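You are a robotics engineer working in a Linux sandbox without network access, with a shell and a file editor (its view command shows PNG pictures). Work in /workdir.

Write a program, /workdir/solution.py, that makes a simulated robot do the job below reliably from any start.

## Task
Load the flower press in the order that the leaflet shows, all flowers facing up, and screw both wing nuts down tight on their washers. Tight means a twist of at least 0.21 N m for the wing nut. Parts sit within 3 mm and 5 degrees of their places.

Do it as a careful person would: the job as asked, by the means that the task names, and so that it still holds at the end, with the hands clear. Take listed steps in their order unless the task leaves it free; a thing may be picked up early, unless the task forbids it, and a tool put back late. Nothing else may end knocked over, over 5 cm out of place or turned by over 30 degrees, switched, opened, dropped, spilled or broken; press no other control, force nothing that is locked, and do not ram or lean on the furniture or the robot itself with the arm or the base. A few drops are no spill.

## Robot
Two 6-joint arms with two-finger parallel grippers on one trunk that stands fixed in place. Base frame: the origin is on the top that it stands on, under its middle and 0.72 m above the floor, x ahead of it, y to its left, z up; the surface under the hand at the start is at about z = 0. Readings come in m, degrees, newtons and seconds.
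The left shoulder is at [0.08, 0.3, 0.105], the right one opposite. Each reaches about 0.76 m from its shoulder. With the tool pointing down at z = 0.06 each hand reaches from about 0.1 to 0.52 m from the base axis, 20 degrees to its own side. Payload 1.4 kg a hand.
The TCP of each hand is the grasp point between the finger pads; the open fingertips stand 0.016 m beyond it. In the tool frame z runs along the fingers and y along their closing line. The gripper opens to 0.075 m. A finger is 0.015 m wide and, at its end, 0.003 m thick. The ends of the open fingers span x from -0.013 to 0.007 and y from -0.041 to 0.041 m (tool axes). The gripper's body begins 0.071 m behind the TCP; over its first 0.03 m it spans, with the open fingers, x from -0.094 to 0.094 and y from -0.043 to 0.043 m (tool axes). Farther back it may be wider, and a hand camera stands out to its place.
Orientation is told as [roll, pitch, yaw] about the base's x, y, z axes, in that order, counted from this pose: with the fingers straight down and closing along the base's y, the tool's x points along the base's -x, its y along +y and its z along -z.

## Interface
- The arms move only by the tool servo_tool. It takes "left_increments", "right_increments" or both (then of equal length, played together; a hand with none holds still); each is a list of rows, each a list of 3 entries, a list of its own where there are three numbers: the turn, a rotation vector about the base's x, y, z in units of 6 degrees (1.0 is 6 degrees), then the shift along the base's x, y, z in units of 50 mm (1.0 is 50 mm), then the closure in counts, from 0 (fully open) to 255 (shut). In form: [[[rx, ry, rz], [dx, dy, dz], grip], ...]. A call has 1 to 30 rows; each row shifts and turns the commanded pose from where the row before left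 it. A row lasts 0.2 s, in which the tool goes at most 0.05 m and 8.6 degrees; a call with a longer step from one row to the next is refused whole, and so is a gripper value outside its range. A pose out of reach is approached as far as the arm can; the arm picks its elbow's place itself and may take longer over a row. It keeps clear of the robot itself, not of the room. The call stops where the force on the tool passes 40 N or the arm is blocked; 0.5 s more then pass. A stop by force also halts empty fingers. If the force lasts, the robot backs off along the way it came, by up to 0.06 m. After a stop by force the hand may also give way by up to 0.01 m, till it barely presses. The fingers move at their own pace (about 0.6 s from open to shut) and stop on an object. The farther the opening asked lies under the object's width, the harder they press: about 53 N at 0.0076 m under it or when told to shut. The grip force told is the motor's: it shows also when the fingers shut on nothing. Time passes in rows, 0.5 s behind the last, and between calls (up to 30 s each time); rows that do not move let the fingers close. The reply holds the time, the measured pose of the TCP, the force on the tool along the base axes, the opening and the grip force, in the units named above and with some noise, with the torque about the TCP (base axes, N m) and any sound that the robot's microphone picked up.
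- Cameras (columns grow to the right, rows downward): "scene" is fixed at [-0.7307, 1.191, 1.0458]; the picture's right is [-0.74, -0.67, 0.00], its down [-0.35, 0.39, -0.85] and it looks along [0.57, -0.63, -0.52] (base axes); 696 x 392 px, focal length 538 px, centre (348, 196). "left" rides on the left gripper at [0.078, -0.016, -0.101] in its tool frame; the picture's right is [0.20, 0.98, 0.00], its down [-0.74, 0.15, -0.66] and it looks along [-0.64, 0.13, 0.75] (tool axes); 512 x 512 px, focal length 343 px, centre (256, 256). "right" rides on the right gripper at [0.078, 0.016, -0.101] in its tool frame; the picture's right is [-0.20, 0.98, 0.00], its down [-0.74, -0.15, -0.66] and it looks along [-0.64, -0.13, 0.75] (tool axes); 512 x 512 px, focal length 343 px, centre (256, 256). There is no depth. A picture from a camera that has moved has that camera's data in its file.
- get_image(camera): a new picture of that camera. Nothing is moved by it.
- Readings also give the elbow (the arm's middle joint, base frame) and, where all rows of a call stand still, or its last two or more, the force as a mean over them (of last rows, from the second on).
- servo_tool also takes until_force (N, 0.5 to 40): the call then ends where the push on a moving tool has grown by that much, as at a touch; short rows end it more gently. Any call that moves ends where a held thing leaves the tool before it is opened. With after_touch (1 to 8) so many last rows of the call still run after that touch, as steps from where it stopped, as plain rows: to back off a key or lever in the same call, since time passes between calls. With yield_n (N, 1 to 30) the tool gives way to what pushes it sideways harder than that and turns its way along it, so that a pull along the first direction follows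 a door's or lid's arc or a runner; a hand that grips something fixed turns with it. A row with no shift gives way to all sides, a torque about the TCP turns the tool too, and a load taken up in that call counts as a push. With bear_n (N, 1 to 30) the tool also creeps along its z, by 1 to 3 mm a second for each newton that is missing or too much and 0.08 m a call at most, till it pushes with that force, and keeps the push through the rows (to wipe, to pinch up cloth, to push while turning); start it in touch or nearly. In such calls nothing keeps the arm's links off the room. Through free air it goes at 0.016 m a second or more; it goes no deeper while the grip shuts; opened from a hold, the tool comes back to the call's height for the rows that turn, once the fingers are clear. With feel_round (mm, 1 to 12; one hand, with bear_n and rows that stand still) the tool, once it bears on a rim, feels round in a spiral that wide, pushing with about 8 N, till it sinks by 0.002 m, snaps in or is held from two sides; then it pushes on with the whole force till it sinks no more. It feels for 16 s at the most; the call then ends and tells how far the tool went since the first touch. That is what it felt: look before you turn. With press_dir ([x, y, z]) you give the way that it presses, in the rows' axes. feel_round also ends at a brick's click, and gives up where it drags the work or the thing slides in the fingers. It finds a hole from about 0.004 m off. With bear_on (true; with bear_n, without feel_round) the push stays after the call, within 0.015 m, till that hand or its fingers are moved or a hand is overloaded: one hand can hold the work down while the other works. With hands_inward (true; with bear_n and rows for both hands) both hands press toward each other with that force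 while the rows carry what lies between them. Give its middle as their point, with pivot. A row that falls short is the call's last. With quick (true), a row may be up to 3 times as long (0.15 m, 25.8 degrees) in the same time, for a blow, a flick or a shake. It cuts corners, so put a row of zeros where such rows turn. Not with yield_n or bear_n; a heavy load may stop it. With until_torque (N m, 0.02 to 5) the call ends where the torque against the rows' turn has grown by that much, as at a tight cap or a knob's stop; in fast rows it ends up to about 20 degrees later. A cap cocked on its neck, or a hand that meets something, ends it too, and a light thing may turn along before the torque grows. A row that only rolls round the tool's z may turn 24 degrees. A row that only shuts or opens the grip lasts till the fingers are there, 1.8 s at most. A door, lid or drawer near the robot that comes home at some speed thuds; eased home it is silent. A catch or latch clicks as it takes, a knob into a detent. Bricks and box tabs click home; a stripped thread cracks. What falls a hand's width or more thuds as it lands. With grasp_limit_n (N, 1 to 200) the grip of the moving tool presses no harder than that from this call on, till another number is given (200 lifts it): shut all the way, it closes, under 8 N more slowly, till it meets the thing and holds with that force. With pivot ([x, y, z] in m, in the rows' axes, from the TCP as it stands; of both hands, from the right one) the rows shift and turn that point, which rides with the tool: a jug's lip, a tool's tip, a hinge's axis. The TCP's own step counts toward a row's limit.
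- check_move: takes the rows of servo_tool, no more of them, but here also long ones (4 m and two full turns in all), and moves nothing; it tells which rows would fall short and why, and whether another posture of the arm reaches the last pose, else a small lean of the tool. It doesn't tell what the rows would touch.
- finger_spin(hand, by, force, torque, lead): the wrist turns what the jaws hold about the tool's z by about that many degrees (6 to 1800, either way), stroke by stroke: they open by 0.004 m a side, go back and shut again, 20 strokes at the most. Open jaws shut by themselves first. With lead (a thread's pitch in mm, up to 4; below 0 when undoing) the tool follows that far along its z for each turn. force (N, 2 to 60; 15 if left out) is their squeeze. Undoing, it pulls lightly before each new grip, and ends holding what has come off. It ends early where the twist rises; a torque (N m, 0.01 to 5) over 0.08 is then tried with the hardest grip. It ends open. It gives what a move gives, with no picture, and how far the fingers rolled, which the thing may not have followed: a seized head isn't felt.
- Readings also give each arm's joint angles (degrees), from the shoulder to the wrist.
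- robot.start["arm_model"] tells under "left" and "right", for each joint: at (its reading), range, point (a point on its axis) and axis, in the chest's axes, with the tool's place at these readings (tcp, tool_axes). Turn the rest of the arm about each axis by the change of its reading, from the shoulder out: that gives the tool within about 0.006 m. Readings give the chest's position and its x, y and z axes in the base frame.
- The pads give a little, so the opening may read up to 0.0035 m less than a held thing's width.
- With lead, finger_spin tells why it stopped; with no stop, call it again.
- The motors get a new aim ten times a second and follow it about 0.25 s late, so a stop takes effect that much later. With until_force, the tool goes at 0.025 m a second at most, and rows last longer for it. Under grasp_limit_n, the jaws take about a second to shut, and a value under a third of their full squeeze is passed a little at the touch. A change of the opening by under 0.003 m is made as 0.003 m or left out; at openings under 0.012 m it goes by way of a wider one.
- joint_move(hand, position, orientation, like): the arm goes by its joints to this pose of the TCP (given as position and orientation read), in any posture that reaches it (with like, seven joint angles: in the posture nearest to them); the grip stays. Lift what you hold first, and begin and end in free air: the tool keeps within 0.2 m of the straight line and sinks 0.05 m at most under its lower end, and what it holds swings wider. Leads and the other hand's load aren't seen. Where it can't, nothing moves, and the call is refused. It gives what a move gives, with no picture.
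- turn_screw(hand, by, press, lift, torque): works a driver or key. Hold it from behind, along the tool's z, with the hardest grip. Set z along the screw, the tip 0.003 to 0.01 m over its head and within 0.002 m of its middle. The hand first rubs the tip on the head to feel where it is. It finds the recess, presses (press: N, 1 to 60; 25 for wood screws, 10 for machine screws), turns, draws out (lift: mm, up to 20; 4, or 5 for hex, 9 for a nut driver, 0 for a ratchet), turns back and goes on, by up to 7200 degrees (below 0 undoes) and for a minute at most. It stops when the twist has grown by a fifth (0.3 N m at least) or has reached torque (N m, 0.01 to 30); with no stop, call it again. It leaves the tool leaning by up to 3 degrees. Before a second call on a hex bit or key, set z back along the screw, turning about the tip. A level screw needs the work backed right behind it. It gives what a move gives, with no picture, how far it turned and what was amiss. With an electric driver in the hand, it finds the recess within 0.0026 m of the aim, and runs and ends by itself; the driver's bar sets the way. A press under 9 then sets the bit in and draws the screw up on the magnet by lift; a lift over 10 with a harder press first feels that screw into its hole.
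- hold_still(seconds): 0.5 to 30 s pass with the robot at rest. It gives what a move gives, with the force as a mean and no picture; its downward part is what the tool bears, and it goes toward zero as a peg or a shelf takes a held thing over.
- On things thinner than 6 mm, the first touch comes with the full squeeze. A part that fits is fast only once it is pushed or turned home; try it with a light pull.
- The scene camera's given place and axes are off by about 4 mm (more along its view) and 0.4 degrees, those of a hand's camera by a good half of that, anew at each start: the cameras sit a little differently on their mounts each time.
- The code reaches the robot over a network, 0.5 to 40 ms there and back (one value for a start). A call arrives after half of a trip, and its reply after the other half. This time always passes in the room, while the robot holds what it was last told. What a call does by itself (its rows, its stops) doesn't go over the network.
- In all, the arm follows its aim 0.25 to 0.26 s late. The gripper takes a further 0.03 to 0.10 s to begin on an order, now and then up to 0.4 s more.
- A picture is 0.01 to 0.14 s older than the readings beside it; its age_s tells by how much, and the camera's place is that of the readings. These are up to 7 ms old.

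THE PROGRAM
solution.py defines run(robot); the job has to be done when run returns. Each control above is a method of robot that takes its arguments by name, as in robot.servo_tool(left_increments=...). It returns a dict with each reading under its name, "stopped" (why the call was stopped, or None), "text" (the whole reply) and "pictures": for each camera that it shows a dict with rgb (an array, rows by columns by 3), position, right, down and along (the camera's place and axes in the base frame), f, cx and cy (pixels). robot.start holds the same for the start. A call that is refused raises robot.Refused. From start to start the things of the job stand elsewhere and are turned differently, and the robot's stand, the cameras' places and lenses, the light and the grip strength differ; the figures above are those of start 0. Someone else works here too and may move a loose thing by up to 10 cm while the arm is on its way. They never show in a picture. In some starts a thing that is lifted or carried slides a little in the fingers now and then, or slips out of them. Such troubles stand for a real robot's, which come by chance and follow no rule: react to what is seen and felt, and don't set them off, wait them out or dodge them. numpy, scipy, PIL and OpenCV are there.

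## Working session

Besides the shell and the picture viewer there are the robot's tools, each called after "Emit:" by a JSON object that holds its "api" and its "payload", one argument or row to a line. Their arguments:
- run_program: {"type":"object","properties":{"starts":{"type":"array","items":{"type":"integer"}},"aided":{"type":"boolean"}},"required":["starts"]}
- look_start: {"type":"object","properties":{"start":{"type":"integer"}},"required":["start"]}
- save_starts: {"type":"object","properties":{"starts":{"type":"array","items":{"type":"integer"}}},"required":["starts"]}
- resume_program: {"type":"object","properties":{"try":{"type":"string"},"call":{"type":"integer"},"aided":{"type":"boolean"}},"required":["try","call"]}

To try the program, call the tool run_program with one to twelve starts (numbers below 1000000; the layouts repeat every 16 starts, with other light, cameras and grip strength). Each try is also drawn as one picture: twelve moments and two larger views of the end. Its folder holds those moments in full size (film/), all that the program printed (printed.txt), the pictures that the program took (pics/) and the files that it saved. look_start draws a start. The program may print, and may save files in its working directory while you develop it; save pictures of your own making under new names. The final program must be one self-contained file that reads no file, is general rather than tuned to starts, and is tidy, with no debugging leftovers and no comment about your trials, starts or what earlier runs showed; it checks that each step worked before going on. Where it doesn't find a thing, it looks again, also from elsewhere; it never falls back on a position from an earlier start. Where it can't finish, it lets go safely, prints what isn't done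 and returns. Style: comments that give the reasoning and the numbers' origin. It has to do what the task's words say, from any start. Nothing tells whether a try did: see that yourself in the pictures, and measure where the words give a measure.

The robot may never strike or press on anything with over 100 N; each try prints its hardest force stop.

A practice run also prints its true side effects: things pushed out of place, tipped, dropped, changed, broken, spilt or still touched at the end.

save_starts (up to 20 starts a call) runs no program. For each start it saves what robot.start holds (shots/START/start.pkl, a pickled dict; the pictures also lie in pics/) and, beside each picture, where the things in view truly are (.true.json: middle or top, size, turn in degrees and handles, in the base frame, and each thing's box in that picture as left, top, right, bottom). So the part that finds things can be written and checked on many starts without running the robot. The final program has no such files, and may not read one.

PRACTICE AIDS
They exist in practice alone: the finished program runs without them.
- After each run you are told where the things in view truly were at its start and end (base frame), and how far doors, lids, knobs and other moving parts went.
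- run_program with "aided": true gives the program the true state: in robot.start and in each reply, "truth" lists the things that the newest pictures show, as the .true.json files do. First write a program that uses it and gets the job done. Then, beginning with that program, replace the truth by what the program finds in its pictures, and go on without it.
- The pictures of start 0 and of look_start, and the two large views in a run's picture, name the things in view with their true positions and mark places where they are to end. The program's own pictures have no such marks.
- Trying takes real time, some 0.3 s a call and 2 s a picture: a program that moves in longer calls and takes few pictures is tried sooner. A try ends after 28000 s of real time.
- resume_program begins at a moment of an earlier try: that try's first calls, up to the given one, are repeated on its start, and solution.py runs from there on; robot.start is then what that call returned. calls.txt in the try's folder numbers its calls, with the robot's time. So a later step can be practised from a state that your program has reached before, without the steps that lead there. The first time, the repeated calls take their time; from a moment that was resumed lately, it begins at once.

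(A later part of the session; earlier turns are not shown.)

```bash
cd /workdir/dev && cat p4_arm.py
```

```text
# ---------------------------------------------------------------------------
# The arms
# ---------------------------------------------------------------------------

class Trouble(Exception):
    """A step has failed in a way that its own retries could not put right."""


class Lost(Trouble):
    """A part is not where it was believed to be, in the hand or on the table."""


MAX_OPENING = 0.075
JOINT_MARGIN = 3.0               # degrees
CARRY_HEIGHT = 0.095             # of the TCP: a held part then clears the bolts by 20 mm
BODY_ROW = 385                   # from this row on, a hand's camera sees the gripper's body
TURNING = [0, 1, 3, 4, 5, 6]     # the third of the seven listed joints is a dummy
# How far each joint usually stays behind its aim through friction, in degrees.
STICTION = np.radians([0.12, 0.3, 0.3, 0.3, 0.25, 0.6])
MOST_LEAD = np.radians([0.7, 0.7, 0.8, 1.0, 1.0, 1.4])
# The left hand camera in its tool's frame, as the pictures tell it; the right one is its mirror image.
LEFT_CAMERA = frame(np.array([[0.2028, -0.7385, -0.6430], [0.9792, 0.1530, 0.1332], [0.0, -0.6566, 0.7542]]),
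                    [0.0782, -0.0162, -0.1010])

# What stands between the motors' readings and the true pose: usual value and spread of each figure.
OFFSET, PLAY, SAG, MOUNT, FOOT = (slice(6 * k, 6 * k + 6) for k in range(5))
FAULT_MEAN = np.r_[np.zeros(6),                                        # the joints' zeros
                   np.radians([-0.12, -0.04, 0, -0.04, -0.05, -0.08]),  # slack in the gears
                   np.radians([0, 1.6, 0, 5.5, 6.5, 0]),                # sag, per metre of lever
                   np.zeros(6),                                        # the camera on its mount
                   np.radians([0, -0.9, 0]), 0, 0, 0]                  # the arm's foot against the mat
FAULT_SPREAD = np.r_[np.radians([2.0, 2.0, 2.5, 3.0, 3.0, 4.0]), np.radians([0.04] * 6),
                     np.radians([0.01, 1.5, 2.0, 2.0, 2.0, 2.0]), np.radians([0.25] * 3), [0.05 * MM] * 3,
                     np.radians([0.5, 0.5, 2.0]), 0.025, 0.025, 0.006]
UNEXPLAINED = np.r_[np.radians([0.12] * 3), [0.4 * MM] * 3]   # what these figures leave over


class Kinematics:
    """One arm's joints as the robot describes them, in the base frame."""

    def __init__(self, model, chest):
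        self.rest = np.radians(np.array(model["at"])[TURNING])
        self.limits = np.radians(np.array(model["range"])[TURNING])
        self.points = carry(chest, np.array(model["point"])[TURNING])
        self.axes = unit(np.array(model["axis"])[TURNING] @ chest[:3, :3].T)
        self.tool = chest @ frame(Rotation.from_matrix(np.array(model["tool_axes"]).T).as_matrix(), model["tcp"])

    @staticmethod
    def chain(points, axes, angles):
        """Turns each joint by its angle. Returns the last link's motion and the moved joints."""
        motion, new_points, new_axes = np.eye(4), [], []
        for point, axis, angle in zip(points, axes, angles):
            new_points.append(motion[:3, :3] @ point + motion[:3, 3])
            new_axes.append(motion[:3, :3] @ axis)
            rot = rotation(axis * angle)
            motion = motion @ frame(rot, point - rot @ point)
        return motion, np.array(new_points), np.array(new_axes)

    def forward(self, joints):
        motion, points, axes = self.chain(self.points, self.axes, joints - self.rest)
        return motion @ self.tool, points, axes

    @staticmethod
    def jacobian(points, axes, pivot):
        return np.c_[axes, np.cross(axes, pivot - points)].T

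    def solve(self, goal, seed):
        """The joint angles for a pose, in the posture of seed, and whether they reach it."""
        joints = seed.copy()
        scale = np.r_[[0.2] * 3, 1, 1, 1]
        for _ in range(60):
            tool, points, axes = self.forward(joints)
            miss = twist_between(tool, goal) * scale
            if np.linalg.norm(miss) < 0.05 * MM:
                break
            jac = self.jacobian(points, axes, tool[:3, 3]) * scale[:, None]
            step = np.linalg.solve(jac.T @ jac + 1e-5 * np.eye(6), jac.T @ miss)
            joints += step / max(1.0, np.abs(step).max() / 0.35)
        joints[5] = wrap(joints[5], 2 * np.pi)
        return joints, np.linalg.norm(miss) < MM

    def slack(self, joints):
        """Degrees to the nearest joint limit."""
        return np.degrees(np.minimum(joints - self.limits[:, 0], self.limits[:, 1] - joints).min())


class Arm:
    """One arm, driven in true poses in the mat's frame. Every picture of the grid is a measurement
    of where the hand really is; from these it keeps learning how the readings err."""

    def __init__(self, robot, hand, mat):
        self.robot, self.hand = robot, hand
        self.side = 1 if hand == "left" else -1
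        self.to_mat = inverse(mat)
        start = robot.start
        self.kin = Kinematics(start["arm_model"][hand],
                              frame(np.array(start["chest axes"]).T, start["chest position"]))
        mirror = np.diag([1.0, self.side, 1.0, 1.0])
        self.mount = mirror @ LEFT_CAMERA @ np.diag([self.side, 1.0, 1.0, 1.0])
        self.faults = FAULT_MEAN.copy()
        self.fixes = []              # the measurements so far
        self.last_fix = None         # (told pose, what the model left unexplained there)
        self.seen_mount = self.mount # the mount as the fingertips in the pictures show it
        self.tip_views = []
        self.leads = np.array([-STICTION, STICTION])   # aim less reading, going down and going up
        self.grip = 0
        self.load = None             # the part in the hand
        self.play = np.zeros(6)      # on which side of its slack each joint lies, -1 to 1
        self.told = None
        self.take(start)
        self.aim = self.told         # the commanded pose

    # -- readings ------------------------------------------------------------

    def take(self, reply):
        self.reply = reply
        told = frame(Rotation.from_euler("xyz", reply[self.hand + "_orientation"], degrees=True).as_matrix()
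                     @ FINGERS_DOWN, reply[self.hand + "_position"])
        joints = np.radians(np.array(reply[self.hand + "_joint angles"])[TURNING])
        if self.told is not None:
            moved = joints - self.joints
            if np.abs(moved).max() < np.radians(3):   # the pose is told more finely than the angles
                moved = np.linalg.solve(self.jacobian(), twist_between(self.told, told))
            self.play = np.clip(self.play + moved / np.radians(0.15), -1, 1)
        self.told, self.joints = told, joints
        self.opening = reply[self.hand + "_gripper_width"]
        self.squeeze = reply[self.hand + "_finger_force"]
        self.force = self.to_mat[:3, :3] @ reply[self.hand + "_force"]
        self.torque = self.to_mat[:3, :3] @ reply[self.hand + "_wrist_torque"]
        return reply

    def jacobian(self):
        return self.kin.jacobian(*self.kin.forward(self.joints)[1:], self.told[:3, 3])

    # -- from readings to true poses -----------------------------------------

    def posture(self, joints, play):
        """The joints' places and axes, and the levers on which the arm's weight acts at them."""
        tool, points, axes = self.kin.forward(joints)
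        hand = (points[5] + tool[:3, 3]) / 2
        weights_at = np.array([hand, 0.3 * points[2] + 0.35 * (points[3] + hand), (points[3] + hand) / 2,
                               hand, hand, hand])
        return points, axes, (np.cross(weights_at - points, -EZ) * axes).sum(1), play

    def distortion(self, posture):
        """The motion that takes a told pose to the true one, and the true joints."""
        points, axes, levers, play = posture
        errors = self.faults[OFFSET] + self.faults[PLAY] * play + self.faults[SAG] * levers
        motion, points, axes = self.kin.chain(points, axes, errors)
        foot = self.to_mat @ twisted(self.faults[FOOT], self.kin.points[0])
        return foot @ motion, carry(foot, points), axes @ foot[:3, :3].T

    @property
    def camera(self):
        """The camera's true pose in the tool's frame."""
        return twisted(self.faults[MOUNT], TIP * EZ) @ self.seen_mount

    def refit(self):
        """Gauss-Newton on all measurements, the newer ones counting more."""
        for _ in range(4 if len(self.fixes) < 4 else 1):
            normal = np.diag(FAULT_SPREAD ** -2.0)
            slope = normal @ (FAULT_MEAN - self.faults)
            for age, (told, posture, seen, information) in enumerate(reversed(self.fixes[-60:])):
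                motion, points, axes = self.distortion(posture)
                camera = motion @ told @ self.camera
                joints = self.kin.jacobian(points, axes, camera[:3, 3])
                foot = twist_moved(camera[:3, 3] - points[0]) @ np.kron(np.eye(2), self.to_mat[:3, :3])
                tool = motion @ told
                mount = twist_moved(camera[:3, 3] - carry(tool, TIP * EZ)) @ np.kron(np.eye(2), tool[:3, :3])
                jac = np.hstack([joints, joints * posture[3], joints * posture[2], mount, foot])
                miss = twist_between(camera, seen)
                weight = information / (1 + age / 15)
                if len(self.fixes) > 4:
                    weight = weight / (1 + miss @ information @ miss / 40)
                normal += jac.T @ weight @ jac
                slope += jac.T @ weight @ miss
            self.faults = self.faults + np.linalg.solve(normal, slope)

    def find_fingertips(self, picture):
        """The camera sits up to 5 mm off its told place. The open fingertips in its pictures show
        where; several pictures are used, since a dark background can hide a dark finger."""
        view = View(picture)
        view.pose = self.mount
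        self.tip_views.append(view)
        guesses = [shift(x, 0, z) for x in (-2.5 * MM, 2.5 * MM) for z in (-2.5 * MM, 2.5 * MM)]
        fit = best_fit(finger_shape(self.opening, [(0, 2)]), guesses, self.tip_views,
                       [0, 0, 0.3] + [4 * MM] * 3, (8, 5, 3, 2, 1.5, 1.5),
                       ignore=lambda points, *_: points[:, 2] < points[:, 2].max() - 8 * MM)
        self.seen_mount = inverse(fit.pose) @ self.mount

    def correction(self, told):
        """Close to where the last picture was taken, what the model left over there still applies."""
        if self.last_fix is None:
            return np.eye(4)
        there, leftover, pivot = self.last_fix
        away = twist_between(there, told)
        share = np.exp(-np.sum(away[3:] ** 2) / 0.08 ** 2 - np.sum(away[:3] ** 2) / np.radians(50) ** 2)
        return twisted(leftover * share, pivot)

    @property
    def pose(self):
        """The tool's true pose now."""
        return self.correction(self.told) @ self.distortion(self.posture(self.joints, self.play))[0] @ self.told

    def told_for(self, goal, seed=None):
        """The reading at which the tool truly is at goal, its joint angles, and if it is in reach."""
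        told = self.told @ inverse(self.pose) @ goal
        joints = seed = self.joints if seed is None else seed
        for _ in range(3):
            joints, reached = self.kin.solve(told, joints)
            play = np.clip(self.play + (joints - seed) / np.radians(0.15), -1, 1)
            told = inverse(self.correction(told) @ self.distortion(self.posture(joints, play))[0]) @ goal
        return told, joints, reached

    def room(self, goal):
        """Degrees to the nearest joint limit at goal; negative if it is out of reach."""
        _, joints, reached = self.told_for(goal)
        return self.kin.slack(joints) if reached else -90.0

    def look(self):
        """A new picture, with its true pose if enough of the grid shows in it."""
        picture = self.robot.get_image(camera=self.hand)["pictures"][self.hand]
        if len(self.tip_views) < 5 and self.opening > MAX_OPENING - MM:
            self.find_fingertips(picture)
        view = View(picture)
        told = view.told @ inverse(self.mount)
        posture = self.posture(self.joints, self.play)
        view.pose = self.correction(told) @ self.distortion(posture)[0] @ told @ self.camera
        grid = GridLines(view)
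        found = grid.fit(view.pose) if len(self.fixes) > 2 else None
        if found is None and len(self.fixes) < 8:
            rough = grid.search(view.pose)
            if rough is not None:
                rough, lead = right_square(view, rough)
                found = grid.fit(rough) if lead > 100 else None
        if found is not None:
            seen, information = found
            self.surprise = twist_between(view.pose, seen)
            self.fixes.append((told, posture, seen,
                               np.linalg.inv(np.linalg.inv(information) + np.diag(UNEXPLAINED ** 2))))
            self.refit()
            expected = self.distortion(posture)[0] @ told @ self.camera
            # Where little of the grid shows, the model has its say in the directions that it leaves open.
            prior = np.diag((2 * UNEXPLAINED) ** -2.0)
            leftover = np.linalg.solve(information + prior, information @ twist_between(expected, seen))
            self.last_fix = (told, leftover, expected[:3, 3])
            view.pose, view.fixed = twisted(leftover, expected[:3, 3]) @ expected, True
        view.tool = view.pose @ inverse(self.camera)
        view.clear &= ~grown(finger_shape(self.opening).mask(view, view.tool), 3)
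        view.clear[BODY_ROW:] = False
        return view

    # -- motion --------------------------------------------------------------

    def row(self, before, aim):
        step = twist_between(before, aim)
        return [(np.degrees(step[:3]) / 6).tolist(), (step[3:] / 0.05).tolist(), self.grip]

    def play_rows(self, aims, **options):
        rows = [self.row(*pair) for pair in zip([self.aim] + aims, aims)]
        reply = self.take(self.robot.servo_tool(**{self.hand + "_increments": rows}, **options))
        short = "out of reach" in reply["text"]
        self.aim = self.told if reply["stopped"] or short else aims[-1]
        if short:
            raise Trouble(f"the {self.hand} arm cannot follow its path")
        return reply["stopped"]

    def holds(self, width):
        """The pads give by up to 3.5 mm, and a part that is gripped a little askew reads wider."""
        return self.squeeze > 1.0 and -3.5 * MM < self.opening - width < 2.5 * MM

    def send(self, aims, **options):
        """Plays a list of aims (told poses) as rows. Returns why it stopped early, or None."""
        for first in range(0, len(aims), 30):
            stopped = self.play_rows(aims[first:first + 30], **options)
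            if self.load and (stopped or not self.holds(self.load.width)):
                self.play_rows([self.aim] * 4)   # empty fingers go on closing
                if not self.holds(self.load.width):
                    part, self.load = self.load, None
                    part.pose = self.pose @ part.in_hand
                    raise Lost(f"the {part.name} has slipped out of the {self.hand} hand")
            if stopped:
                return stopped
        return None

    def line_to(self, aim, joints, pace):
        """Aims along a straight line, easing in and out, with the wrist turning the way its range allows."""
        start, by_joints = self.aim, np.degrees((joints - self.joints)[[0, 5]] @ self.kin.axes[[0, 5], 2])
        yaw = by_joints + wrap(tool_yaw(aim) - tool_yaw(start) - by_joints)
        lean = rotation_vector((turn(EZ, yaw) @ start)[:3, :3].T @ aim[:3, :3])
        way = aim[:3, 3] - start[:3, 3]
        span = max(np.linalg.norm(way) / min(pace * 0.2, 0.045), (abs(yaw) + np.degrees(np.linalg.norm(lean))) / 8)
        count = int(np.ceil(span - 1e-6))
        shares = np.r_[0.5, np.ones(count - 1), 0.5] if count > 1 else np.ones(1)
        return [shift(way * share) @ turn(EZ, yaw * share, start[:3, 3]) @ start @ frame(rotation(lean * share))
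                for share in np.cumsum(shares) / shares.sum()]

    def move(self, goal, pace=0.2, rest=1, learn=0.3, **options):
        """Straight to a true pose at pace m/s. Each joint is aimed past its goal by what it has lately
        stayed behind, which brings the hand within a millimetre or two."""
        told, joints, reached = self.told_for(goal)
        if not reached or self.kin.slack(joints) < 0:
            raise Trouble(f"the {self.hand} hand does not reach {np.round(goal[:3, 3], 3)}")
        jac = self.kin.jacobian(*self.kin.forward(joints)[1:], told[:3, 3])
        wanted = joints - self.joints
        if np.abs(wanted).max() < np.radians(3):
            wanted = np.linalg.solve(jac, twist_between(self.told, told))
        moving, way, index = np.abs(wanted) > 0.2 * STICTION, (wanted > 0).astype(int), np.arange(6)
        lead = np.where(moving, self.leads[way, index], self.leads.mean(0))
        aim = twisted(jac @ lead, told[:3, 3]) @ told
        stopped = self.send(self.line_to(aim, joints, pace) + [aim] * rest, **options)
        if stopped and not options:
            raise Trouble(f"the {self.hand} arm was stopped: {stopped}")
        if rest and not stopped:
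            short = np.linalg.solve(jac, twist_between(self.told, told))
            self.leads[way, index] += learn * moving * np.clip(short, -2 * STICTION, 2 * STICTION)
            self.leads = np.clip(self.leads, -MOST_LEAD, MOST_LEAD)
        return stopped

    def settle(self, goal, points=TIP * EZ, level=0.5 * MM, height=0.8 * MM, tries=12):
        """Friction scatters every move by about 0.7 mm, so try again until the given points of the
        tool are within level of their goal sideways and within height of it vertically."""
        for attempt in range(tries + 1):
            off = np.atleast_2d(carry(self.pose, points) - carry(goal, points))
            miss = max(np.linalg.norm(off[:, :2], axis=1).max() / level, np.abs(off[:, 2]).max() / height)
            if miss < 1 + 0.05 * attempt or attempt == tries:
                return miss
            self.move(goal, 0.05, learn=0.4)

    def follow(self, goals, **options):
        """Through a chain of true poses, one to a row, with the leads of move."""
        aims, before = [], self.joints
        for goal in goals:
            told, joints, _ = self.told_for(goal, before)
            going_up = np.clip(0.5 + (joints - before) / STICTION, 0, 1)
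            lead = self.leads[0] + going_up * (self.leads[1] - self.leads[0])
            jac = self.kin.jacobian(*self.kin.forward(joints)[1:], told[:3, 3])
            aims.append(twisted(jac @ lead, told[:3, 3]) @ told)
            before = joints
        return self.send(aims, **options)

    @staticmethod
    def over(pose):
        """The pose at carrying height over a pose, with the hand about upright."""
        pitch = np.degrees(np.arctan2(pose[2, 0], -pose[2, 2]))
        return tool_pose([*pose[:2, 3], max(CARRY_HEIGHT, pose[2, 3])], tool_yaw(pose), np.clip(pitch, 0, 20))

    def way_up(self, pose):
        """The poses by which the hand leaves a pose: straight up first if it has to right itself."""
        over = self.over(pose)
        leaning = np.linalg.norm(twist_between(pose, over)[:3]) > np.radians(8)
        return [shift(0, 0, 0.02) @ pose] * bool(leaning) + [over]

    def rise(self):
        if np.linalg.norm(twist_between(self.pose, self.over(self.pose)) * [0.1, 0.1, 0.1, 1, 1, 1]) > 8 * MM:
            for pose in self.way_up(self.pose):
                self.move(pose, 0.1, rest=0)

    def travel(self, goal):
        """Up, across and down to goal."""
        if np.linalg.norm(twist_between(self.pose, goal) * [0.05, 0.05, 0.05, 1, 1, 0]) > 12 * MM:
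            self.rise()
            if goal[2, 3] < CARRY_HEIGHT - 5 * MM:
                self.move(self.over(goal), rest=0)
        self.move(goal, 0.1 if goal[2, 3] < CARRY_HEIGHT - 5 * MM else 0.2)

    def reaches(self, goal):
        """Whether the arm gets down to goal clear of its joints' ends and of the robot's own body."""
        way = self.way_up(goal)[::-1] + [goal]
        if min(self.room(pose) for pose in way) < JOINT_MARGIN:
            return False
        aims = [self.aim] + [self.told_for(pose)[0] for pose in [self.over(self.pose)] + way]
        rows = [self.row(*pair) for pair in zip(aims, aims[1:])]
        return "fall short" not in self.robot.check_move(**{self.hand + "_increments": rows})["text"]

    def aim_opening(self, opening):
        """Sets the opening that the fingers go to during the next rows."""
        self.grip = int(round(np.clip(255 * (1 - opening / MAX_OPENING), 0, 255)))

    def set_opening(self, opening, **options):
        self.aim_opening(opening)
        self.send([self.aim], **options)
```

```bash
cd /workdir/dev && cat p5_parts.py p6_job.py dbg.py off.py
```

```text
# ---------------------------------------------------------------------------
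# The parts
# ---------------------------------------------------------------------------

HARDEST = 200          # as a grip limit, this lifts the limit


class Part:
    """A loose part. pose is where it was last seen; in_hand is its pose in the tool's frame."""
    # How far off a pose may be when it is looked at again (degrees, metres), for the fits.
    spread = (2, 3, 3, 4 * MM, 4 * MM, 3 * MM)
    reaches = (10, 6, 4, 2.5, 1.5)

    def __init__(self, name, shape, width, squeeze, holes):
        self.name, self.shape = name, shape
        self.width, self.squeeze = width, squeeze   # between the fingers, and their force in N
        self.holes = np.array(holes, float)         # where the bolts enter it
        self.pose = self.in_hand = None

    def corners(self, pose=None):
        return carry(self.pose if pose is None else pose, np.vstack(self.shape.pieces))

    def refit(self, views, guess=None):
        """The best fit within a centimetre or so of a guess."""
        guess = self.pose if guess is None else guess
        guesses = [shift(x * MM, y * MM, 0) @ guess for x in (0, -6, 6) for y in (0, -6, 6)]
        return best_fit(self.shape, guesses, views, self.spread, self.reaches, 0.55)


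class Strip(Part):
    """A pad, a blotter or the lid. It is held by its long edges, so nothing touches the flowers."""

    def __init__(self, name):
        # The gentlest grips that keep them from turning in the fingers; far too little to buckle a sheet.
        shape, width, self.thickness, squeeze = {"pad": (SHEET, 0.054, 0.004, 8), "lid": (BOARD, 0.056, 0.010, 25)
                                                 }.get(name, (SHEET, 0.054, 0.002, 5))
        super().__init__(name, shape, width, squeeze, [[x, 0, -self.thickness] for x in (-HOLE_SPAN, HOLE_SPAN)])


class Washer(Part):
    spread = (1, 1, 0, 3 * MM, 3 * MM, 0.2 * MM)   # it lies flat, at a height that is known
    reaches = (6, 4, 2.5, 1.5)
    thickness = WASHER_THICKNESS

    def __init__(self):
        super().__init__("washer", WASHER, 0.018, HARDEST, [[0, 0, -WASHER_THICKNESS]])


class Nut(Part):
    """It is held by the tips of its wings."""
    spread = (4, 4, 6, 3 * MM, 3 * MM, 3 * MM)
    reaches = (6, 4, 4, 2.5, 1.5)

    def __init__(self):
        super().__init__("wing nut", NUT, 2 * WING_TIP[0], HARDEST, [[0, 0, 0]])

    @property
    def tilt(self):
        return angle_between(self.pose[:3, 2], EZ)


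# ---------------------------------------------------------------------------
# The job
# ---------------------------------------------------------------------------

HOVER = 0.020          # the last look before a grip is taken from this far above it
FINGER_ROOM = 0.012    # the open fingers stand this much wider than the part


def lowest_fingertip(tool, width):
    return carry(tool, np.vstack(finger_shape(width, [(0, 2)]).pieces))[:, 2].min()


class Job:
    def __init__(self, robot):
        mat = find_mat(View(robot.start["pictures"]["scene"]))
        self.arms = [Arm(robot, hand, mat) for hand in ("left", "right")]
        self.main, self.helper = self.arms
        self.active = None
        self.press = turn(EZ, -90)
        self.top = BASE_TOP
        self.parts, self.pedestals = [], []

    def park(self, arm):
        arm.rise()
        arm.move(arm.to_mat @ turn(EZ, arm.side * 45, arm.kin.points[0]) @ arm.kin.tool, rest=0)

    def use(self, arm):
        if arm is not self.active:
            self.park(self.arms[arm is self.arms[0]])
            self.active = arm
        return arm

    def relief(self, without=None):
        """What stands on the table, as far as it is known."""
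        things = [block(0, 0, *MAT_HALF, MAT_TOP), block(MAT_HALF[0] + 0.3, 0, 0.3, 0.7, 1.0)]
        things += [block(x, y, 0.003, 0.023, RAIL_TOP) for x in (-0.055, 0.055) for y in RAIL_ROWS]
        things += [carry(self.press, points) for points in (
            block(0, 0, 0.106, 0.034, BASE_TOP), block(0, 0, HALF_LENGTH, 0.028, self.top),
            block(-HOLE_SPAN, 0, 0.004, 0.004, BOLT_TOP), block(HOLE_SPAN, 0, 0.004, 0.004, BOLT_TOP))]
        things += [part.corners() for part in self.parts if part is not without and part.pose is not None]
        return Relief(things + self.pedestals)

    def track(self, arm, view=None):
        """Measures afresh how the part lies in the hand. Returns its true pose."""
        part, view = arm.load, view or arm.look()
        guess = view.tool @ part.in_hand
        fit = Fit(part.shape, guess, [view], [0.3] * 3 + [0.2 * MM] * 3, (2.5, 1.5))
        # What slips mostly turns about the line between the fingertips.
        pivot, line = carry(view.tool, (TIP - 4 * MM) * EZ), view.tool[:3, 1]
        guesses = [shift(0, 0, z * MM) @ turn(line, tilt, pivot) @ guess @ shift(x * MM, 0, 0)
                   for tilt in (0, -4, 4, -9, 9, -15, 15) for x, z in ((0, 0), (0, -3), (-5, 0), (5, 0))]
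        loose = best_fit(part.shape, guesses, [view], [3, 4, 3] + [3 * MM] * 3, (8, 6, 4, 2.5, 1.5), 0.52)
        debug('track', sp(loose.pose), 'slip', sp(inverse(guess) @ loose.pose), round(loose.support, 2), round(fit.support, 2), view.fixed)
        if loose.support > fit.support + 0.05:
            fit = loose
        if fit.support < 0.33:
            raise Trouble(f"the {part.name} does not show in the {arm.hand} hand")
        part.in_hand = inverse(view.tool) @ fit.pose
        return fit.pose

    def pick(self, arm, part, grasp):
        """Grips a part and lifts it. grasp gives the tool's pose for a pose of the part."""
        arm.aim_opening(part.width + FINGER_ROOM)
        for _ in range(3):
            goal = grasp(part.pose)
            arm.travel(shift(0, 0, HOVER) @ goal)
            fit = part.refit([arm.look()])
            debug('hover', part.name, sp(fit.pose), round(fit.support, 2))
            if fit.support < 0.4:
                raise Lost(f"the {part.name} is no longer where it was")
            part.pose = fit.pose
            if np.linalg.norm(grasp(part.pose)[:3, 3] - goal[:3, 3]) < 6 * MM:
                break
        goal = grasp(part.pose)
        arm.move(goal, 0.05)
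        arm.settle(goal, level=1.2 * MM, height=0.7 * MM, tries=4)
        arm.set_opening(0, grasp_limit_n=part.squeeze)
        debug('closed', sp(inverse(goal) @ arm.pose), arm.opening, arm.squeeze)
        if not arm.holds(part.width):
            raise Lost(f"the {arm.hand} hand has missed the {part.name}")
        # While it still rests on something, its height is known, and so its place in the hand shows best.
        view = arm.look()
        fit = Fit(part.shape, part.pose, [view], [0.5, 0.5, part.spread[2], 2 * MM, 2 * MM, 0.3 * MM], part.reaches)
        debug('gripped', sp(inverse(part.pose) @ fit.pose), round(fit.support, 2), sp(inverse(view.tool) @ fit.pose))
        arm.load, part.in_hand = part, inverse(view.tool) @ fit.pose
        arm.rise()

    def release(self, arm):
        part, arm.load = arm.load, None
        arm.set_opening(part.width + FINGER_ROOM)
        arm.rise()

    def lay(self, arm, place):
        """Sets the held part down at a pose."""
        part = arm.load
        arm.travel(shift(0, 0, 8 * MM) @ place @ inverse(part.in_hand))
        self.track(arm)
        goal = shift(0, 0, 1.0 * MM) @ place @ inverse(part.in_hand)
        arm.move(goal, 0.03)
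        arm.settle(goal, level=1.5 * MM, height=1.0 * MM, tries=3)
        part.pose = place
        self.release(arm)

    def enter_bolts(self, arm, seat, depth):
        """Brings the held part, which is to end at seat, onto the bolts until their tips are depth into it."""
        part = arm.load
        holes = carry(seat, part.holes)

        def at(height):
            return shift(0, 0, BOLT_TOP + height - holes[0, 2]) @ seat @ inverse(part.in_hand)

        arm.travel(at(6 * MM))
        for _ in range(8):
            self.track(arm)
            miss = arm.settle(at(2 * MM), carry(part.in_hand, part.holes), 0.6 * MM, 1.2 * MM)
            arm.move(at(-depth), 0.02)
            now = carry(self.track(arm), part.holes)
            debug('entered', round(miss, 1), (now - holes)[:, :2].ravel() * 1e3, (now[:, 2] - BOLT_TOP) * 1e3)
            if (now[:, 2] > BOLT_TOP - depth / 2).any() and np.abs(now - holes)[:, :2].max() < 1.5 * MM:
                arm.move(at(-depth - 1 * MM), 0.02)
                now = carry(self.track(arm), part.holes)
                debug('  more', (now - holes)[:, :2].ravel() * 1e3, (now[:, 2] - BOLT_TOP) * 1e3)
            if (now[:, 2] < BOLT_TOP - depth / 2).all() and np.abs(now - holes)[:, :2].max() < 3 * MM:
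                return
            arm.move(at(6 * MM), 0.03)
        raise Trouble(f"the {part.name} does not go onto the bolts")

    def slide_down(self, arm, seat):
        """Lowers the held part along the bolts until the fingertips all but touch the stack, and lets go."""
        part = arm.load
        goal = seat @ inverse(part.in_hand)
        gap = max(self.top - lowest_fingertip(goal, part.width), 0) + 1.0 * MM
        start = arm.pose[2, 3] - goal[2, 3]
        # In one long move the hand would stray sideways by 2 mm, more than the holes' clearance.
        for height in np.linspace(start, gap, int((start - gap) / 0.012) + 2)[1:]:
            arm.move(shift(0, 0, height) @ goal, 0.05)
        part.pose = seat
        self.release(arm)

    def measure_press(self, view):
        fit = Fit(bolts_shape(self.top + MM), self.press, [view], [0, 0, 0.5, 1.5 * MM, 1.5 * MM, 0], (4, 3, 2, 1.5),
                  ignore=lambda points, pixels, view: ~view.shows(pixels) | (points[:, 2] < self.top + 1.5 * MM))
        debug('press', sp(fit.pose), round(fit.support, 2))
        if fit.support > 0.4:
            self.press = fit.pose

    def strip_grasp(self, strip):
        depth = min(strip.thickness + 3.0 * MM, 10 * MM)
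        return lambda pose: pose @ tool_pose([-0.018, 0, -depth], 0, 15) @ shift(0, 0, -TIP)

    def stack(self, strip):
        arm = self.use(self.main)
        self.pick(arm, strip, self.strip_grasp(strip))
        seat = shift(0, 0, self.top + strip.thickness) @ self.press
        self.enter_bolts(arm, seat, 4.5 * MM)
        self.slide_down(arm, seat)
        arm.travel(self.press @ tool_pose((-0.045, 0, 0.1), 0, 10))
        view = arm.look()
        fit = Fit(strip.shape, seat, [view], [0.5, 0.5, 1, MM, MM, MM], (4, 2.5, 1.5))
        debug('placed', sp(inverse(seat) @ fit.pose), round(fit.support, 2), arm.reply['time_s'])
        self.top += strip.thickness
        self.measure_press(view)

    def shift_strip(self, arm, strip, row):
        self.pick(self.use(arm), strip, self.strip_grasp(strip))
        self.lay(arm, shift(0, row, RAIL_TOP + strip.thickness))
import pickle,sys
np.set_printoptions(linewidth=200,suppress=True,precision=2)
def show(t): return np.r_[np.degrees(t[:3]),t[3:]*1e3]
def sp(T): return show(twist_between(np.eye(4),T))
DBG=open('debug.txt','w')
def debug(*a): print('[%d #%d]'%(len(LOG)-1,SPY[0].n),*a,file=DBG,flush=True)
SPY=[]
class Spy:
    def __init__(s,robot): s.r=robot; s.start=robot.start; s.Refused=robot.Refused; s.f=open('replies.txt','w'); s.n=0; s.truth=None; SPY.append(s)
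    def __getattr__(s,name):
        fn=getattr(s.r,name)
        def call(**k):
            r=fn(**k); s.n+=1
            if r.get('truth'): s.truth=r['truth']
            a={x:(np.round(np.sum([np.r_[np.array(w[0])*6,np.array(w[1])*50] for w in y],0),2).tolist(),len(y),y[-1][2]) if x.endswith('increments') else y for x,y in k.items()}
            other='right_' if 'left' in str(k) else 'left_'
            s.f.write('#%d %s %s\n   stopped=%r %s\n'%(s.n,name,a,r.get('stopped'),' | '.join(l for l in r['text'].split('\n') if not l.startswith((other,'chest')) and 'elbow:' not in l) if name!='get_image' else '')); s.f.flush()
            return r
        return call
REAL_LOOK=Arm.look
LOG=[]; LOGF=open('log.pkl','wb')
def look(a,tag=''):
    v=REAL_LOOK(a); tag=tag or sys._getframe(1).f_code.co_name
    if not v.fixed or np.abs(show(a.surprise)).max()>2.5: debug('look',len(LOG),a.hand[0],tag,v.fixed,show(getattr(a,'surprise',np.zeros(6))))
    d=dict(tag=tag,hand=a.hand,rgb=cv2.imencode('.png',v.rgb.astype(np.uint8))[1],fixed=v.fixed,f=v.f,centre=v.centre,pose=v.pose,tool=v.tool,opening=a.opening,truth=getattr(a.robot,'truth',None)); pickle.dump(d,LOGF); LOGF.flush(); LOG.append(0); return v
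Arm.look=look
def spy(a,target,dist,yaw,pitch,pixel=(256,110)):
    T=tool_pose((0,0,0),yaw,pitch); C=T@a.camera
    ray=unit(C[:3,:3]@np.r_[(np.array(pixel)-256)/343,1])
    return shift(np.array(target)-dist*ray-C[:3,3])@T
def things(robot,name):
    t=robot.truth; t=t['things'] if isinstance(t,dict) else t
    return [x for x in t if name in x['name'] and x['centre'][2]>-.02]
def flat(o,depth=0):
    """objects -> plain data"""
    if isinstance(o,(Arm,)): return ('Arm',o.hand)
    return o
def checkpoint(job,name):
    """Saves the job's state; resume at call SPY[0].n."""
    import io
    class P(pickle.Pickler):
        def persistent_id(s,o):
            if isinstance(o,Spy): return 'robot'
            if isinstance(o,type) and globals().get(o.__name__) is o: return 'c:'+o.__name__
            for k in('SHEET','BOARD','NUT','WASHER'):
                if o is globals()[k]: return 'c:'+k
    def plain(o):
        return o
    for a in job.arms: a.reply={k:v for k,v in a.reply.items() if k!='pictures'}; a.tip_views=[None]*len(a.tip_views)
    with open('ck_%s.pkl'%name,'wb') as f: P(f,protocol=2).dump((SPY[0].n,job))
    debug('checkpoint',name,SPY[0].n)
def restore(robot,path):
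    class U(pickle.Unpickler):
        def persistent_load(s,k): return robot if k=='robot' else globals()[k[2:]]
    n,job=U(open(path,'rb')).load(); robot.n=n
    return job
REAL_PLAY=Arm.play_rows; MOVF=open('moves.pkl','wb')
def play_rows(a,aims,**o):
    before=(a.aim,a.told,a.joints)
    try: return REAL_PLAY(a,aims,**o)
    finally:
        pickle.dump(dict(n=SPY[0].n,hand=a.hand,before=before,aims=aims[-4:],count=len(aims),told=a.told,joints=a.joints,options=o,leads=a.leads.copy(),force=a.force,torque=a.torque,stopped=a.reply['stopped'],load=a.load.name if a.load else None,by=sys._getframe(2).f_code.co_name+'/'+sys._getframe(3).f_code.co_name,t=a.reply['time_s']),MOVF); MOVF.flush()
Arm.play_rows=play_rows
import sys,pickle,glob,json
import numpy as np
exec(''.join(open(p).read() for p in sorted(glob.glob('/workdir/dev/p[0-9]*_*.py'))))
np.set_printoptions(linewidth=200,suppress=True,precision=2)
class Fake:
    def __init__(s,n): s.start=pickle.load(open(f'/workdir/shots/{n}/start.pkl','rb'))
def arms(n=0,mat=None):
    r=Fake(n); mat=shift(.275,.05,0) if mat is None else mat
    return Arm(r,'left',mat),Arm(r,'right',mat)
def load(run):
    f=open(glob.glob(f'/workdir/runs/{run}/log.pkl' if '_' in run else f'/workdir/runs/{run}*/log.pkl')[0],'rb'); out=[]
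    try:
        while 1: out.append(pickle.load(f))
    except (EOFError,pickle.UnpicklingError): pass
    return out[0] if isinstance(out[0],list) else out
def pic(d): return d['rgb'] if d['rgb'].ndim==3 else cv2.imdecode(d['rgb'],1)
def views(run,idx=None):
    out=[]; log=load(run)
    for d in (log if idx is None else [log[k] for k in idx]):
        v=View(dict(rgb=pic(d),f=d['f'],cx=d['centre'][0]+.5,cy=d['centre'][1]+.5,right=EX,down=EY,along=EZ,position=np.zeros(3)))
        v.pose,v.tool,v.d=d['pose'],d['tool'],d; v.clear&=~grown(finger_shape(d['opening']).mask(v,v.tool),6); v.clear[385:]=False; out.append(v)
    return out

def draw(v,items,scale=2,box=None):
    im=cv2.resize(v.rgb.astype(np.uint8)[...,::-1].copy(),None,fx=scale,fy=scale,interpolation=cv2.INTER_CUBIC)
    for shape,pose in items:
        _,px,n=shape.outline(v,pose)
        for p,m,ok in zip(px,n,v.shows(px)):
            q=(p+.5)*scale-.5; cv2.circle(im,tuple(np.round(q*16).astype(int).tolist()),12,(0,255,0) if ok else (0,0,255),-1,cv2.LINE_AA,4)
    if box is not None: x0,y0,x1,y1=(np.array(box)*scale).astype(int); im=im[max(y0,0):y1,max(x0,0):x1]
    return im
def sheet(ims,cols):
    h=max(i.shape[0] for i in ims); w=max(i.shape[1] for i in ims); rows=(len(ims)+cols-1)//cols
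    S=np.zeros((rows*h,cols*w,3),np.uint8)
    for k,im in enumerate(ims): S[k//cols*h:k//cols*h+im.shape[0],k%cols*w:k%cols*w+im.shape[1]]=im
    cv2.imwrite('/tmp/s.png',S)
def show(t): return np.r_[np.degrees(t[:3]),t[3:]*1e3]
def sp(T): return show(twist_between(np.eye(4),T))
def debug(*a): print('     ',*a)
def loadall(p):
    f=open(p,'rb'); out=[]
    try:
        while 1: out.append(pickle.load(f))
    except (EOFError,pickle.UnpicklingError): pass
    return out
def scatter(pts,xr,yr,size=(250,220)):
    im=np.full((size[1],size[0],3),255,np.uint8); f=lambda x,y:(int((x-xr[0])/(xr[1]-xr[0])*size[0]),int((yr[1]-y)/(yr[1]-yr[0])*size[1]))
    cv2.line(im,f(xr[0],0),f(xr[1],0),(180,)*3); cv2.line(im,f(0,yr[0]),f(0,yr[1]),(180,)*3)
    for y in(-.5,.5): cv2.line(im,f(xr[0],y),f(xr[1],y),(230,)*3)
    for x,y,c in pts: cv2.circle(im,f(x,y),2,cv2.cvtColor(np.uint8([[[c*47%180,255,200]]]),cv2.COLOR_HSV2BGR)[0,0].tolist(),-1)
    cv2.rectangle(im,(0,0),(size[0]-1,size[1]-1),(0,0,0)); return im
```

```bash
cd /workdir/dev && for f in e7.py e9.py e10.py e11.py e14.py e15.py t26.py; do echo "#### $f"; cat $f; done
```

```text
#### e7.py
def run(robot):
    robot=Spy(robot); job=Job(robot); L,R=job.arms
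    for p,y,pi in [((-.05,-.3,.13),0,0),((-.04,-.2,.12),45,0),((0,-.15,.12),90,0),((-.04,-.15,.10),130,0),((-.06,-.15,.11),30,15),((-.02,-.3,.10),-30,10)]:
        job.use(R).move(tool_pose(p,y,pi)); R.look()
    for p,y,pi in [((-.05,.27,.13),0,0),((-.04,.1,.12),-45,0),((0,.03,.12),-90,0),((-.13,.10,.12),-100,0),((-.12,.0,.10),-130,0),((-.06,0,.11),-30,15),((0,.045,.10),-90,10)]:
        job.use(L).move(tool_pose(p,y,pi)); v=L.look()
    job.measure_press(v)
    def mk(n,y):
        s=Strip(n); s.pose=shift(0,y,RAIL_TOP+s.thickness); return s
    pads=[mk('pad',y) for y in RAIL_ROWS[:4]]; purple,pink,yellow,lid=[mk(n,y) for n,y in zip(('purple','pink','yellow','lid'),RAIL_ROWS[4:])]
    try:
        job.stack(pads[0]); job.shift_strip(L,purple,.145)
        for st in (pink,pads[1],yellow,pads[2],purple,pads[3],lid):
            if st in (pink,yellow,lid): job.shift_strip(R,st,-.145)
            job.stack(st)
        checkpoint(job,'lid')
    except Trouble as e:
        print('TROUBLE',e,robot.n); debug('TROUBLE',e)
        a=job.active; here=a.pose; a.set_opening(.075) if not a.load else 0
        for dx,yaw in((0,0),(-.03,-40),(-.03,40)):
            try: a.travel(shift(dx,0,.13-here[2,3])@turn(EZ,yaw,here[:3,3])@here); a.look()
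            except Trouble: pass
#### e9.py
def press_view(job,L):
    L.travel(job.press@tool_pose((-.045,0,.1),0,10)); v=L.look(); job.measure_press(v); return v
def nut_grasp(job,pose,closing,pitch,relief):
    down=unit(closing[2]*closing-EZ)
    tool=frame(np.c_[np.cross(closing,down),closing,down],carry(pose,WING_TIP[1]*EZ))@turn(EY,-pitch)@shift(-.075*MM*pitch,0,3*MM-TIP)
    return tool
def run(robot):
    robot=Spy(robot); job=restore(robot,'/workdir/runs/017_start8/ck_lid.pkl'); L,R=job.arms; job.parts=[]; job.pedestals=[]; job.top=.0496
    for k,y in enumerate((-.025,-.075)):
        w=Washer(); w.pose=shift(-.085,y,.0175)@turn(EZ,-90)
        job.pick(L,w,lambda pose: tool_pose(pose[:3,3]+[0,0,TIP-3.2*MM],-90))
        seat=shift(0,0,job.top+WASHER_THICKNESS)@job.press@shift((2*k-1)*HOLE_SPAN,0,0)
        job.enter_bolts(L,seat,3.5*MM); job.slide_down(L,seat)
        L.aim_opening(.06); v=press_view(job,L); f=Fit(WASHER,seat,[v],[1,1,0,2*MM,2*MM,1*MM]); debug('washer',sp(inverse(seat)@f.pose),f.support)
    checkpoint(job,'washers')
    nut=Nut(); nut.pose=L.to_mat@np.eye(4); nut.pose=shift(.117-.275,-.044-.05,.005)@turn(EZ,38)@turn(EX,117)@shift(0,0,-.0085)
    relief=job.relief(); pts=hand_points(nut.width,nut.width+FINGER_ROOM)
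    best=None
    for sign in(1,-1):
        for lean in (40,35,30,25,20,15,10,0):
            closing=sign*nut.pose[:3,0]; wings=nut.pose[:3,2]
            s=np.sign(np.cross(closing,-EZ)@wings)   # +1: camera on the wings' side
            g=nut_grasp(job,nut.pose,closing,s*lean,relief); c=relief.clearance(carry(g,pts)); g=shift(0,0,.3*MM-c)@g
            ok=abs(c)<2*MM and L.reaches(g); debug(sign,s*lean,round(tool_yaw(g)),round(c*1e3,1),round(L.room(g)),ok)
            if ok:
                score=lean+(45 if s>0 else 60)
                if best is None or score>best[0]: best=(score,sign,s*lean)
                break
    _,sign,pitch=best
    def grasp(pose):
        g=nut_grasp(job,pose,sign*pose[:3,0],pitch,relief); floor=nut.corners(pose)[:,2].min()
        return shift(0,0,floor+.3*MM-carry(g,pts)[:,2].min())@g
    job.pick(L,nut,grasp); job.track(L)
    found=None
    for r in (5,10,15,20,25,30,35,40):
        opts=[]
        for psi in range(-180,180,15):
            N=shift(0,0,job.top+6.9*MM*np.sin(np.radians(r))+.5*MM)@turn(EZ,psi)@turn(EX,r); g=N@inverse(nut.in_hand)
            c=min(relief.clearance(carry(g,pts[-360:]))-6*MM,relief.clearance(carry(g,pts[:-360]))-2*MM)
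            if c>0: opts.append((L.room(g),psi,g,N))
        opts.sort(key=lambda o:-o[0]); debug(r,[(round(o[0]),o[1],round(tool_yaw(o[2]))) for o in opts])
        for o in opts[:3]:
            if o[0]>8 and L.reaches(o[2]): found=o; break
        if found: break
    _,psi,g,N=found
    L.travel(shift(0,0,.008)@g); job.track(L); g=N@inverse(nut.in_hand); L.move(g,.03); L.settle(g,level=2*MM,height=.7*MM,tries=3); job.track(L)
    L.load=None; L.set_opening(nut.width+FINGER_ROOM); L.look(); L.rise(); v=press_view(job,L)
    nut.pose=shift(0,0,job.top)@turn(EZ,psi)
    f=best_fit(NUT,[shift(x,y,0)@nut.pose@turn(EZ,a) for x in(0,-.005,.005) for y in(0,-.005,.005) for a in(0,-20,20)],[v],Nut.spread,Nut.reaches); debug('upright?',sp(f.pose),f.support); nut.pose=f.pose
    job.nut=nut; checkpoint(job,'nut')
#### e10.py
def press_view(job,L):
    L.travel(job.press@tool_pose((-.045,0,.1),0,10)); v=L.look(); job.measure_press(v); return v
def nut_grasp(job,pose,closing,pitch,relief):
    down=unit(closing[2]*closing-EZ)
    tool=frame(np.c_[np.cross(closing,down),closing,down],carry(pose,WING_TIP[1]*EZ))@turn(EY,-pitch)@shift(-.075*MM*pitch,0,3*MM-TIP)
    return tool
def run(robot):
    robot=Spy(robot); job=restore(robot,'/workdir/runs/019_start8/ck_washers.pkl'); L,R=job.arms
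    nut=Nut(); nut.pose=L.to_mat@np.eye(4); nut.pose=shift(.117-.275,-.044-.05,.005)@turn(EZ,38)@turn(EX,117)@shift(0,0,-.0085)
    relief=job.relief(); pts=hand_points(nut.width,nut.width+FINGER_ROOM)
    best=None
    for sign in(1,-1):
        for lean in (40,35,30,25,20,15,10,0):
            closing=sign*nut.pose[:3,0]; wings=nut.pose[:3,2]
            s=np.sign(np.cross(closing,-EZ)@wings)   # +1: camera on the wings' side
            g=nut_grasp(job,nut.pose,closing,s*lean,relief); c=relief.clearance(carry(g,pts)); g=shift(0,0,.3*MM-c)@g
            ok=abs(c)<2*MM and L.reaches(g); debug(sign,s*lean,round(tool_yaw(g)),round(c*1e3,1),round(L.room(g)),ok)
            if ok:
                score=lean+(45 if s>0 else 60)
                if best is None or score>best[0]: best=(score,sign,s*lean)
                break
    _,sign,pitch=best
    def grasp(pose):
        g=nut_grasp(job,pose,sign*pose[:3,0],pitch,relief); floor=nut.corners(pose)[:,2].min()
        return shift(0,0,floor+.3*MM-carry(g,pts)[:,2].min())@g
    job.pick(L,nut,grasp); job.track(L)
    found=None
    for r in (5,10,15,20,25,30,35,40):
        opts=[]
        for psi in range(-180,180,15):
            N=shift(0,0,job.top+6.9*MM*np.sin(np.radians(r))+.5*MM)@turn(EZ,psi)@turn(EX,r); g=N@inverse(nut.in_hand)
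            c=min(relief.clearance(carry(g,pts[-360:]))-6*MM,relief.clearance(carry(g,pts[:-360]))-2*MM)
            if c>0: opts.append((L.room(g),psi,g,N))
        opts.sort(key=lambda o:-o[0]); debug(r,[(round(o[0]),o[1],round(tool_yaw(o[2]))) for o in opts])
        for o in opts[:3]:
            if o[0]>8 and L.reaches(o[2]): found=o; break
        if found: break
    _,psi,g,N=found
    L.travel(shift(0,0,.008)@g); job.track(L); g=N@inverse(nut.in_hand); L.move(g,.03); L.settle(g,level=2*MM,height=.7*MM,tries=3); job.track(L)
    L.load=None; L.set_opening(nut.width+FINGER_ROOM); L.look(); L.rise(); v=press_view(job,L)
    nut.pose=shift(0,0,job.top)@turn(EZ,psi)
    f=best_fit(NUT,[shift(x,y,0)@nut.pose@turn(EZ,a) for x in(0,-.005,.005) for y in(0,-.005,.005) for a in(0,-20,20)],[v],Nut.spread,Nut.reaches); debug('upright?',sp(f.pose),f.support); nut.pose=f.pose
    job.nut=nut; checkpoint(job,'nut')
#### e11.py
def run(robot):
    robot=Spy(robot); job=restore(robot,'/workdir/runs/020_start8/ck_nut.pkl'); L,R=job.arms; nut=job.nut
    nut.pose=shift(-.0042,.001,job.top)@turn(EZ,73); nut.spread=(1,1,6,3*MM,3*MM,.3*MM)
    def grasp(pose):
        yaw=heading(pose[:3,0])-90; yaw=wrap(yaw+52,180)-52
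        return tool_pose(pose[:3,3]+[0,0,5*MM+TIP],yaw)
    job.pick(L,nut,grasp)
    bolt=carry(job.press,[-HOLE_SPAN,0,0]); Y0=45
    def at(h):
        own=heading((tool_pose((0,0,0),Y0)@nut.in_hand)[:3,0])
        return shift(bolt[0],bolt[1],BOLT_TOP+h)@turn(EZ,own)@inverse(nut.in_hand)
    L.travel(at(.012)); v=L.look(); job.track(L,v); job.measure_press(v); bolt=carry(job.press,[-HOLE_SPAN,0,0])
    def state(tag):
        L.send([L.aim]*3); p=job.track(L); debug(tag,'nut',(p[:3,3]-bolt-BOLT_TOP*EZ)*1e3,round(angle_between(p[:3,2],EZ),1),L.reply['left_mean force'],L.reply['left_wrist_torque'],[(t['centre'],t['yaw'],t.get('tilt')) for t in things(robot,'nut')])
    m=L.settle(at(.0015),carry(nut.in_hand,nut.holes),.5*MM,1*MM); state('settled %.1f'%m)
    for h in(-1,-2.5,-4):
        L.move(at(h*MM),.02,learn=0); state('down %g'%h)
    checkpoint(job,'ontip')
    for k in range(4):
        T=L.pose; dz=-2*MM if k<2 else 0
        for part in range(2 if k==0 else 1):
            angs=np.linspace(0,180,24)[1:]
            if k==0: angs=angs[:12] if part==0 else angs[12:]
            L.follow([shift(0,0,dz-a/360*MM)@turn(EZ,-a,bolt)@T for a in angs]); state('stroke %d'%k)
        L.move(L.pose,learn=0); N=L.pose@nut.in_hand
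        L.load=None; L.set_opening(nut.width+FINGER_ROOM); v=L.look()
        f=Fit(NUT,N,[v],(3,3,5,1*MM,1*MM,2*MM),nut.reaches); debug('free',(f.pose[:3,3]-bolt-BOLT_TOP*EZ)*1e3,round(angle_between(f.pose[:3,2],EZ),1),heading(f.pose[:3,0]),f.support,[(t['centre'],t['yaw'],t.get('tilt')) for t in things(robot,'nut')])
        nut.pose=f.pose; yaw=wrap(heading(f.pose[:3,0])-90-Y0,180)+Y0
        g=tool_pose([bolt[0],bolt[1],f.pose[2,3]+5*MM+TIP],yaw); L.move(g); L.settle(g,level=.8*MM,tries=3)
        L.set_opening(0,grasp_limit_n=20); debug('regrip',L.opening,L.squeeze); L.load=nut; nut.in_hand=inverse(L.pose)@nut.pose
    checkpoint(job,'started')
#### e14.py
def run(robot):
    robot=Spy(robot); job=restore(robot,'/workdir/runs/023_start8/ck_near.pkl'); L,R=job.arms; nut=job.nut
    bolt=carry(job.press,[-HOLE_SPAN,0,0]); seat=job.seat
    tr=lambda:[(t['centre'],t['yaw'],t.get('tilt')) for t in things(robot,'nut') if t['centre'][2]>.03]
    L.load=None; L.set_opening(.045); wings=tool_yaw(L.pose)-90
    fork=lambda yaw: tool_pose([bolt[0],bolt[1],seat+4*MM+TIP],yaw)@shift(3.3*MM,0,0)
    yaw=wings-25
    for rep in range(4):
        L.move(fork(yaw)); L.look(); L.settle(fork(yaw),level=.8*MM,tries=3); L.set_opening(.015); debug('closed',L.opening,L.squeeze)
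        while yaw>-135:
            step=15 if rep==0 or (rep==1 and yaw>-50) else 4
            st=L.follow([fork(b) for b in yaw-step*np.array([1/3,2/3,1,1])]); yaw-=step
            L.send([L.aim]*2); v=L.look()
            debug('step',round(yaw),st,round(tool_yaw(v.tool),1),'lag',round(tool_yaw(L.told)-tool_yaw(L.aim),2),L.force,L.torque,L.squeeze,L.opening,(v.tool[:3,3]-fork(yaw)[:3,3])*1e3,tr(),[x for x in L.reply['text'].split('\n') if 'sound' in x or 'crack' in x])
            if abs(L.torque[2])>1.5 or L.opening>.026 or st: L.set_opening(.05); L.rise(); L.look(); return
        L.set_opening(.045); yaw+=180
    L.set_opening(.05); L.rise(); L.look()
#### e15.py
def run(robot):
    robot=Spy(robot); job=Job(robot); L,R=job.arms
    pickle.dump((L.kin.__dict__,R.kin.__dict__,L.to_mat),open('kin.pkl','wb'))
    def tour(a,poses):
        for p,y,pi in poses:
            g=tool_pose(p,y,pi); job.use(a)
            if not a.reaches(g): debug('skip',a.hand,p,y); continue
            try: a.move(g); look(a,'tour')
            except Trouble as e: debug('trouble',p,e)
    def leaflet(a,poses):
        home=a.kin.tool
        a.move(a.to_mat@home)
        for p,y,pi in poses:
            g=a.to_mat@tool_pose((p[0],p[1]*a.side,p[2]),y*a.side,pi)
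            try: a.move(g); look(a,'leaflet')
            except Trouble as e: debug('trouble',p,e)
        a.move(a.to_mat@home)
    tour(R,[((-.05,-.3,.13),0,0),((-.04,-.2,.12),45,0),((0,-.15,.12),90,0),((-.04,-.15,.10),130,0),((-.12,-.2,.13),100,0),((-.06,-.15,.11),30,15),((-.02,-.38,.14),-10,0)])
    leaflet(R,[((.30,.25,.39),-35,65)])
    tour(L,[((-.05,.34,.14),10,0),((-.05,.22,.13),0,0),((-.04,.1,.12),-45,0),((0,.03,.12),-90,0),((-.13,.12,.12),-100,0),((-.12,.0,.10),-130,0),((-.06,0,.11),-30,15),((0,.045,.10),-90,10)])
    rng=np.random.default_rng(1)
    for k in range(24):
        step=np.r_[np.radians(rng.normal(size=3)*.4),rng.normal(size=3)*MM*(1 if k%2 else 2.5)]
        aim=twisted(step,L.aim[:3,3])@L.aim; L.send([aim]*2)
        if k%6==0: L.send([aim]*2)
    leaflet(L,[((.30,.25,.39),-30,65),((.25,.25,.35),-20,72)])
#### t26.py
exec(open('/workdir/dev/off.py').read())
ims=[]
for s,idx in ((109,(8,9,10,11)),(110,(8,9,10,11)),(102,(8,9,10,11))):
    for v in views(f'025_start{s}',idx):
        g=GridLines(v); r=g.search(v.pose); txt='none'
        if r is not None:
            r2,lead=right_square(v,r); f=g.fit(r2); txt='%s lead %d %s'%(show(twist_between(v.pose,r2)).round(),lead,f is not None)
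        print(s,v.d['fixed'],len(g.pixels),txt)
        ims.append(cv2.resize(v.rgb[:385,:,::-1].astype(np.uint8),None,fx=.7,fy=.7,interpolation=cv2.INTER_AREA))
sheet(ims,4)
```

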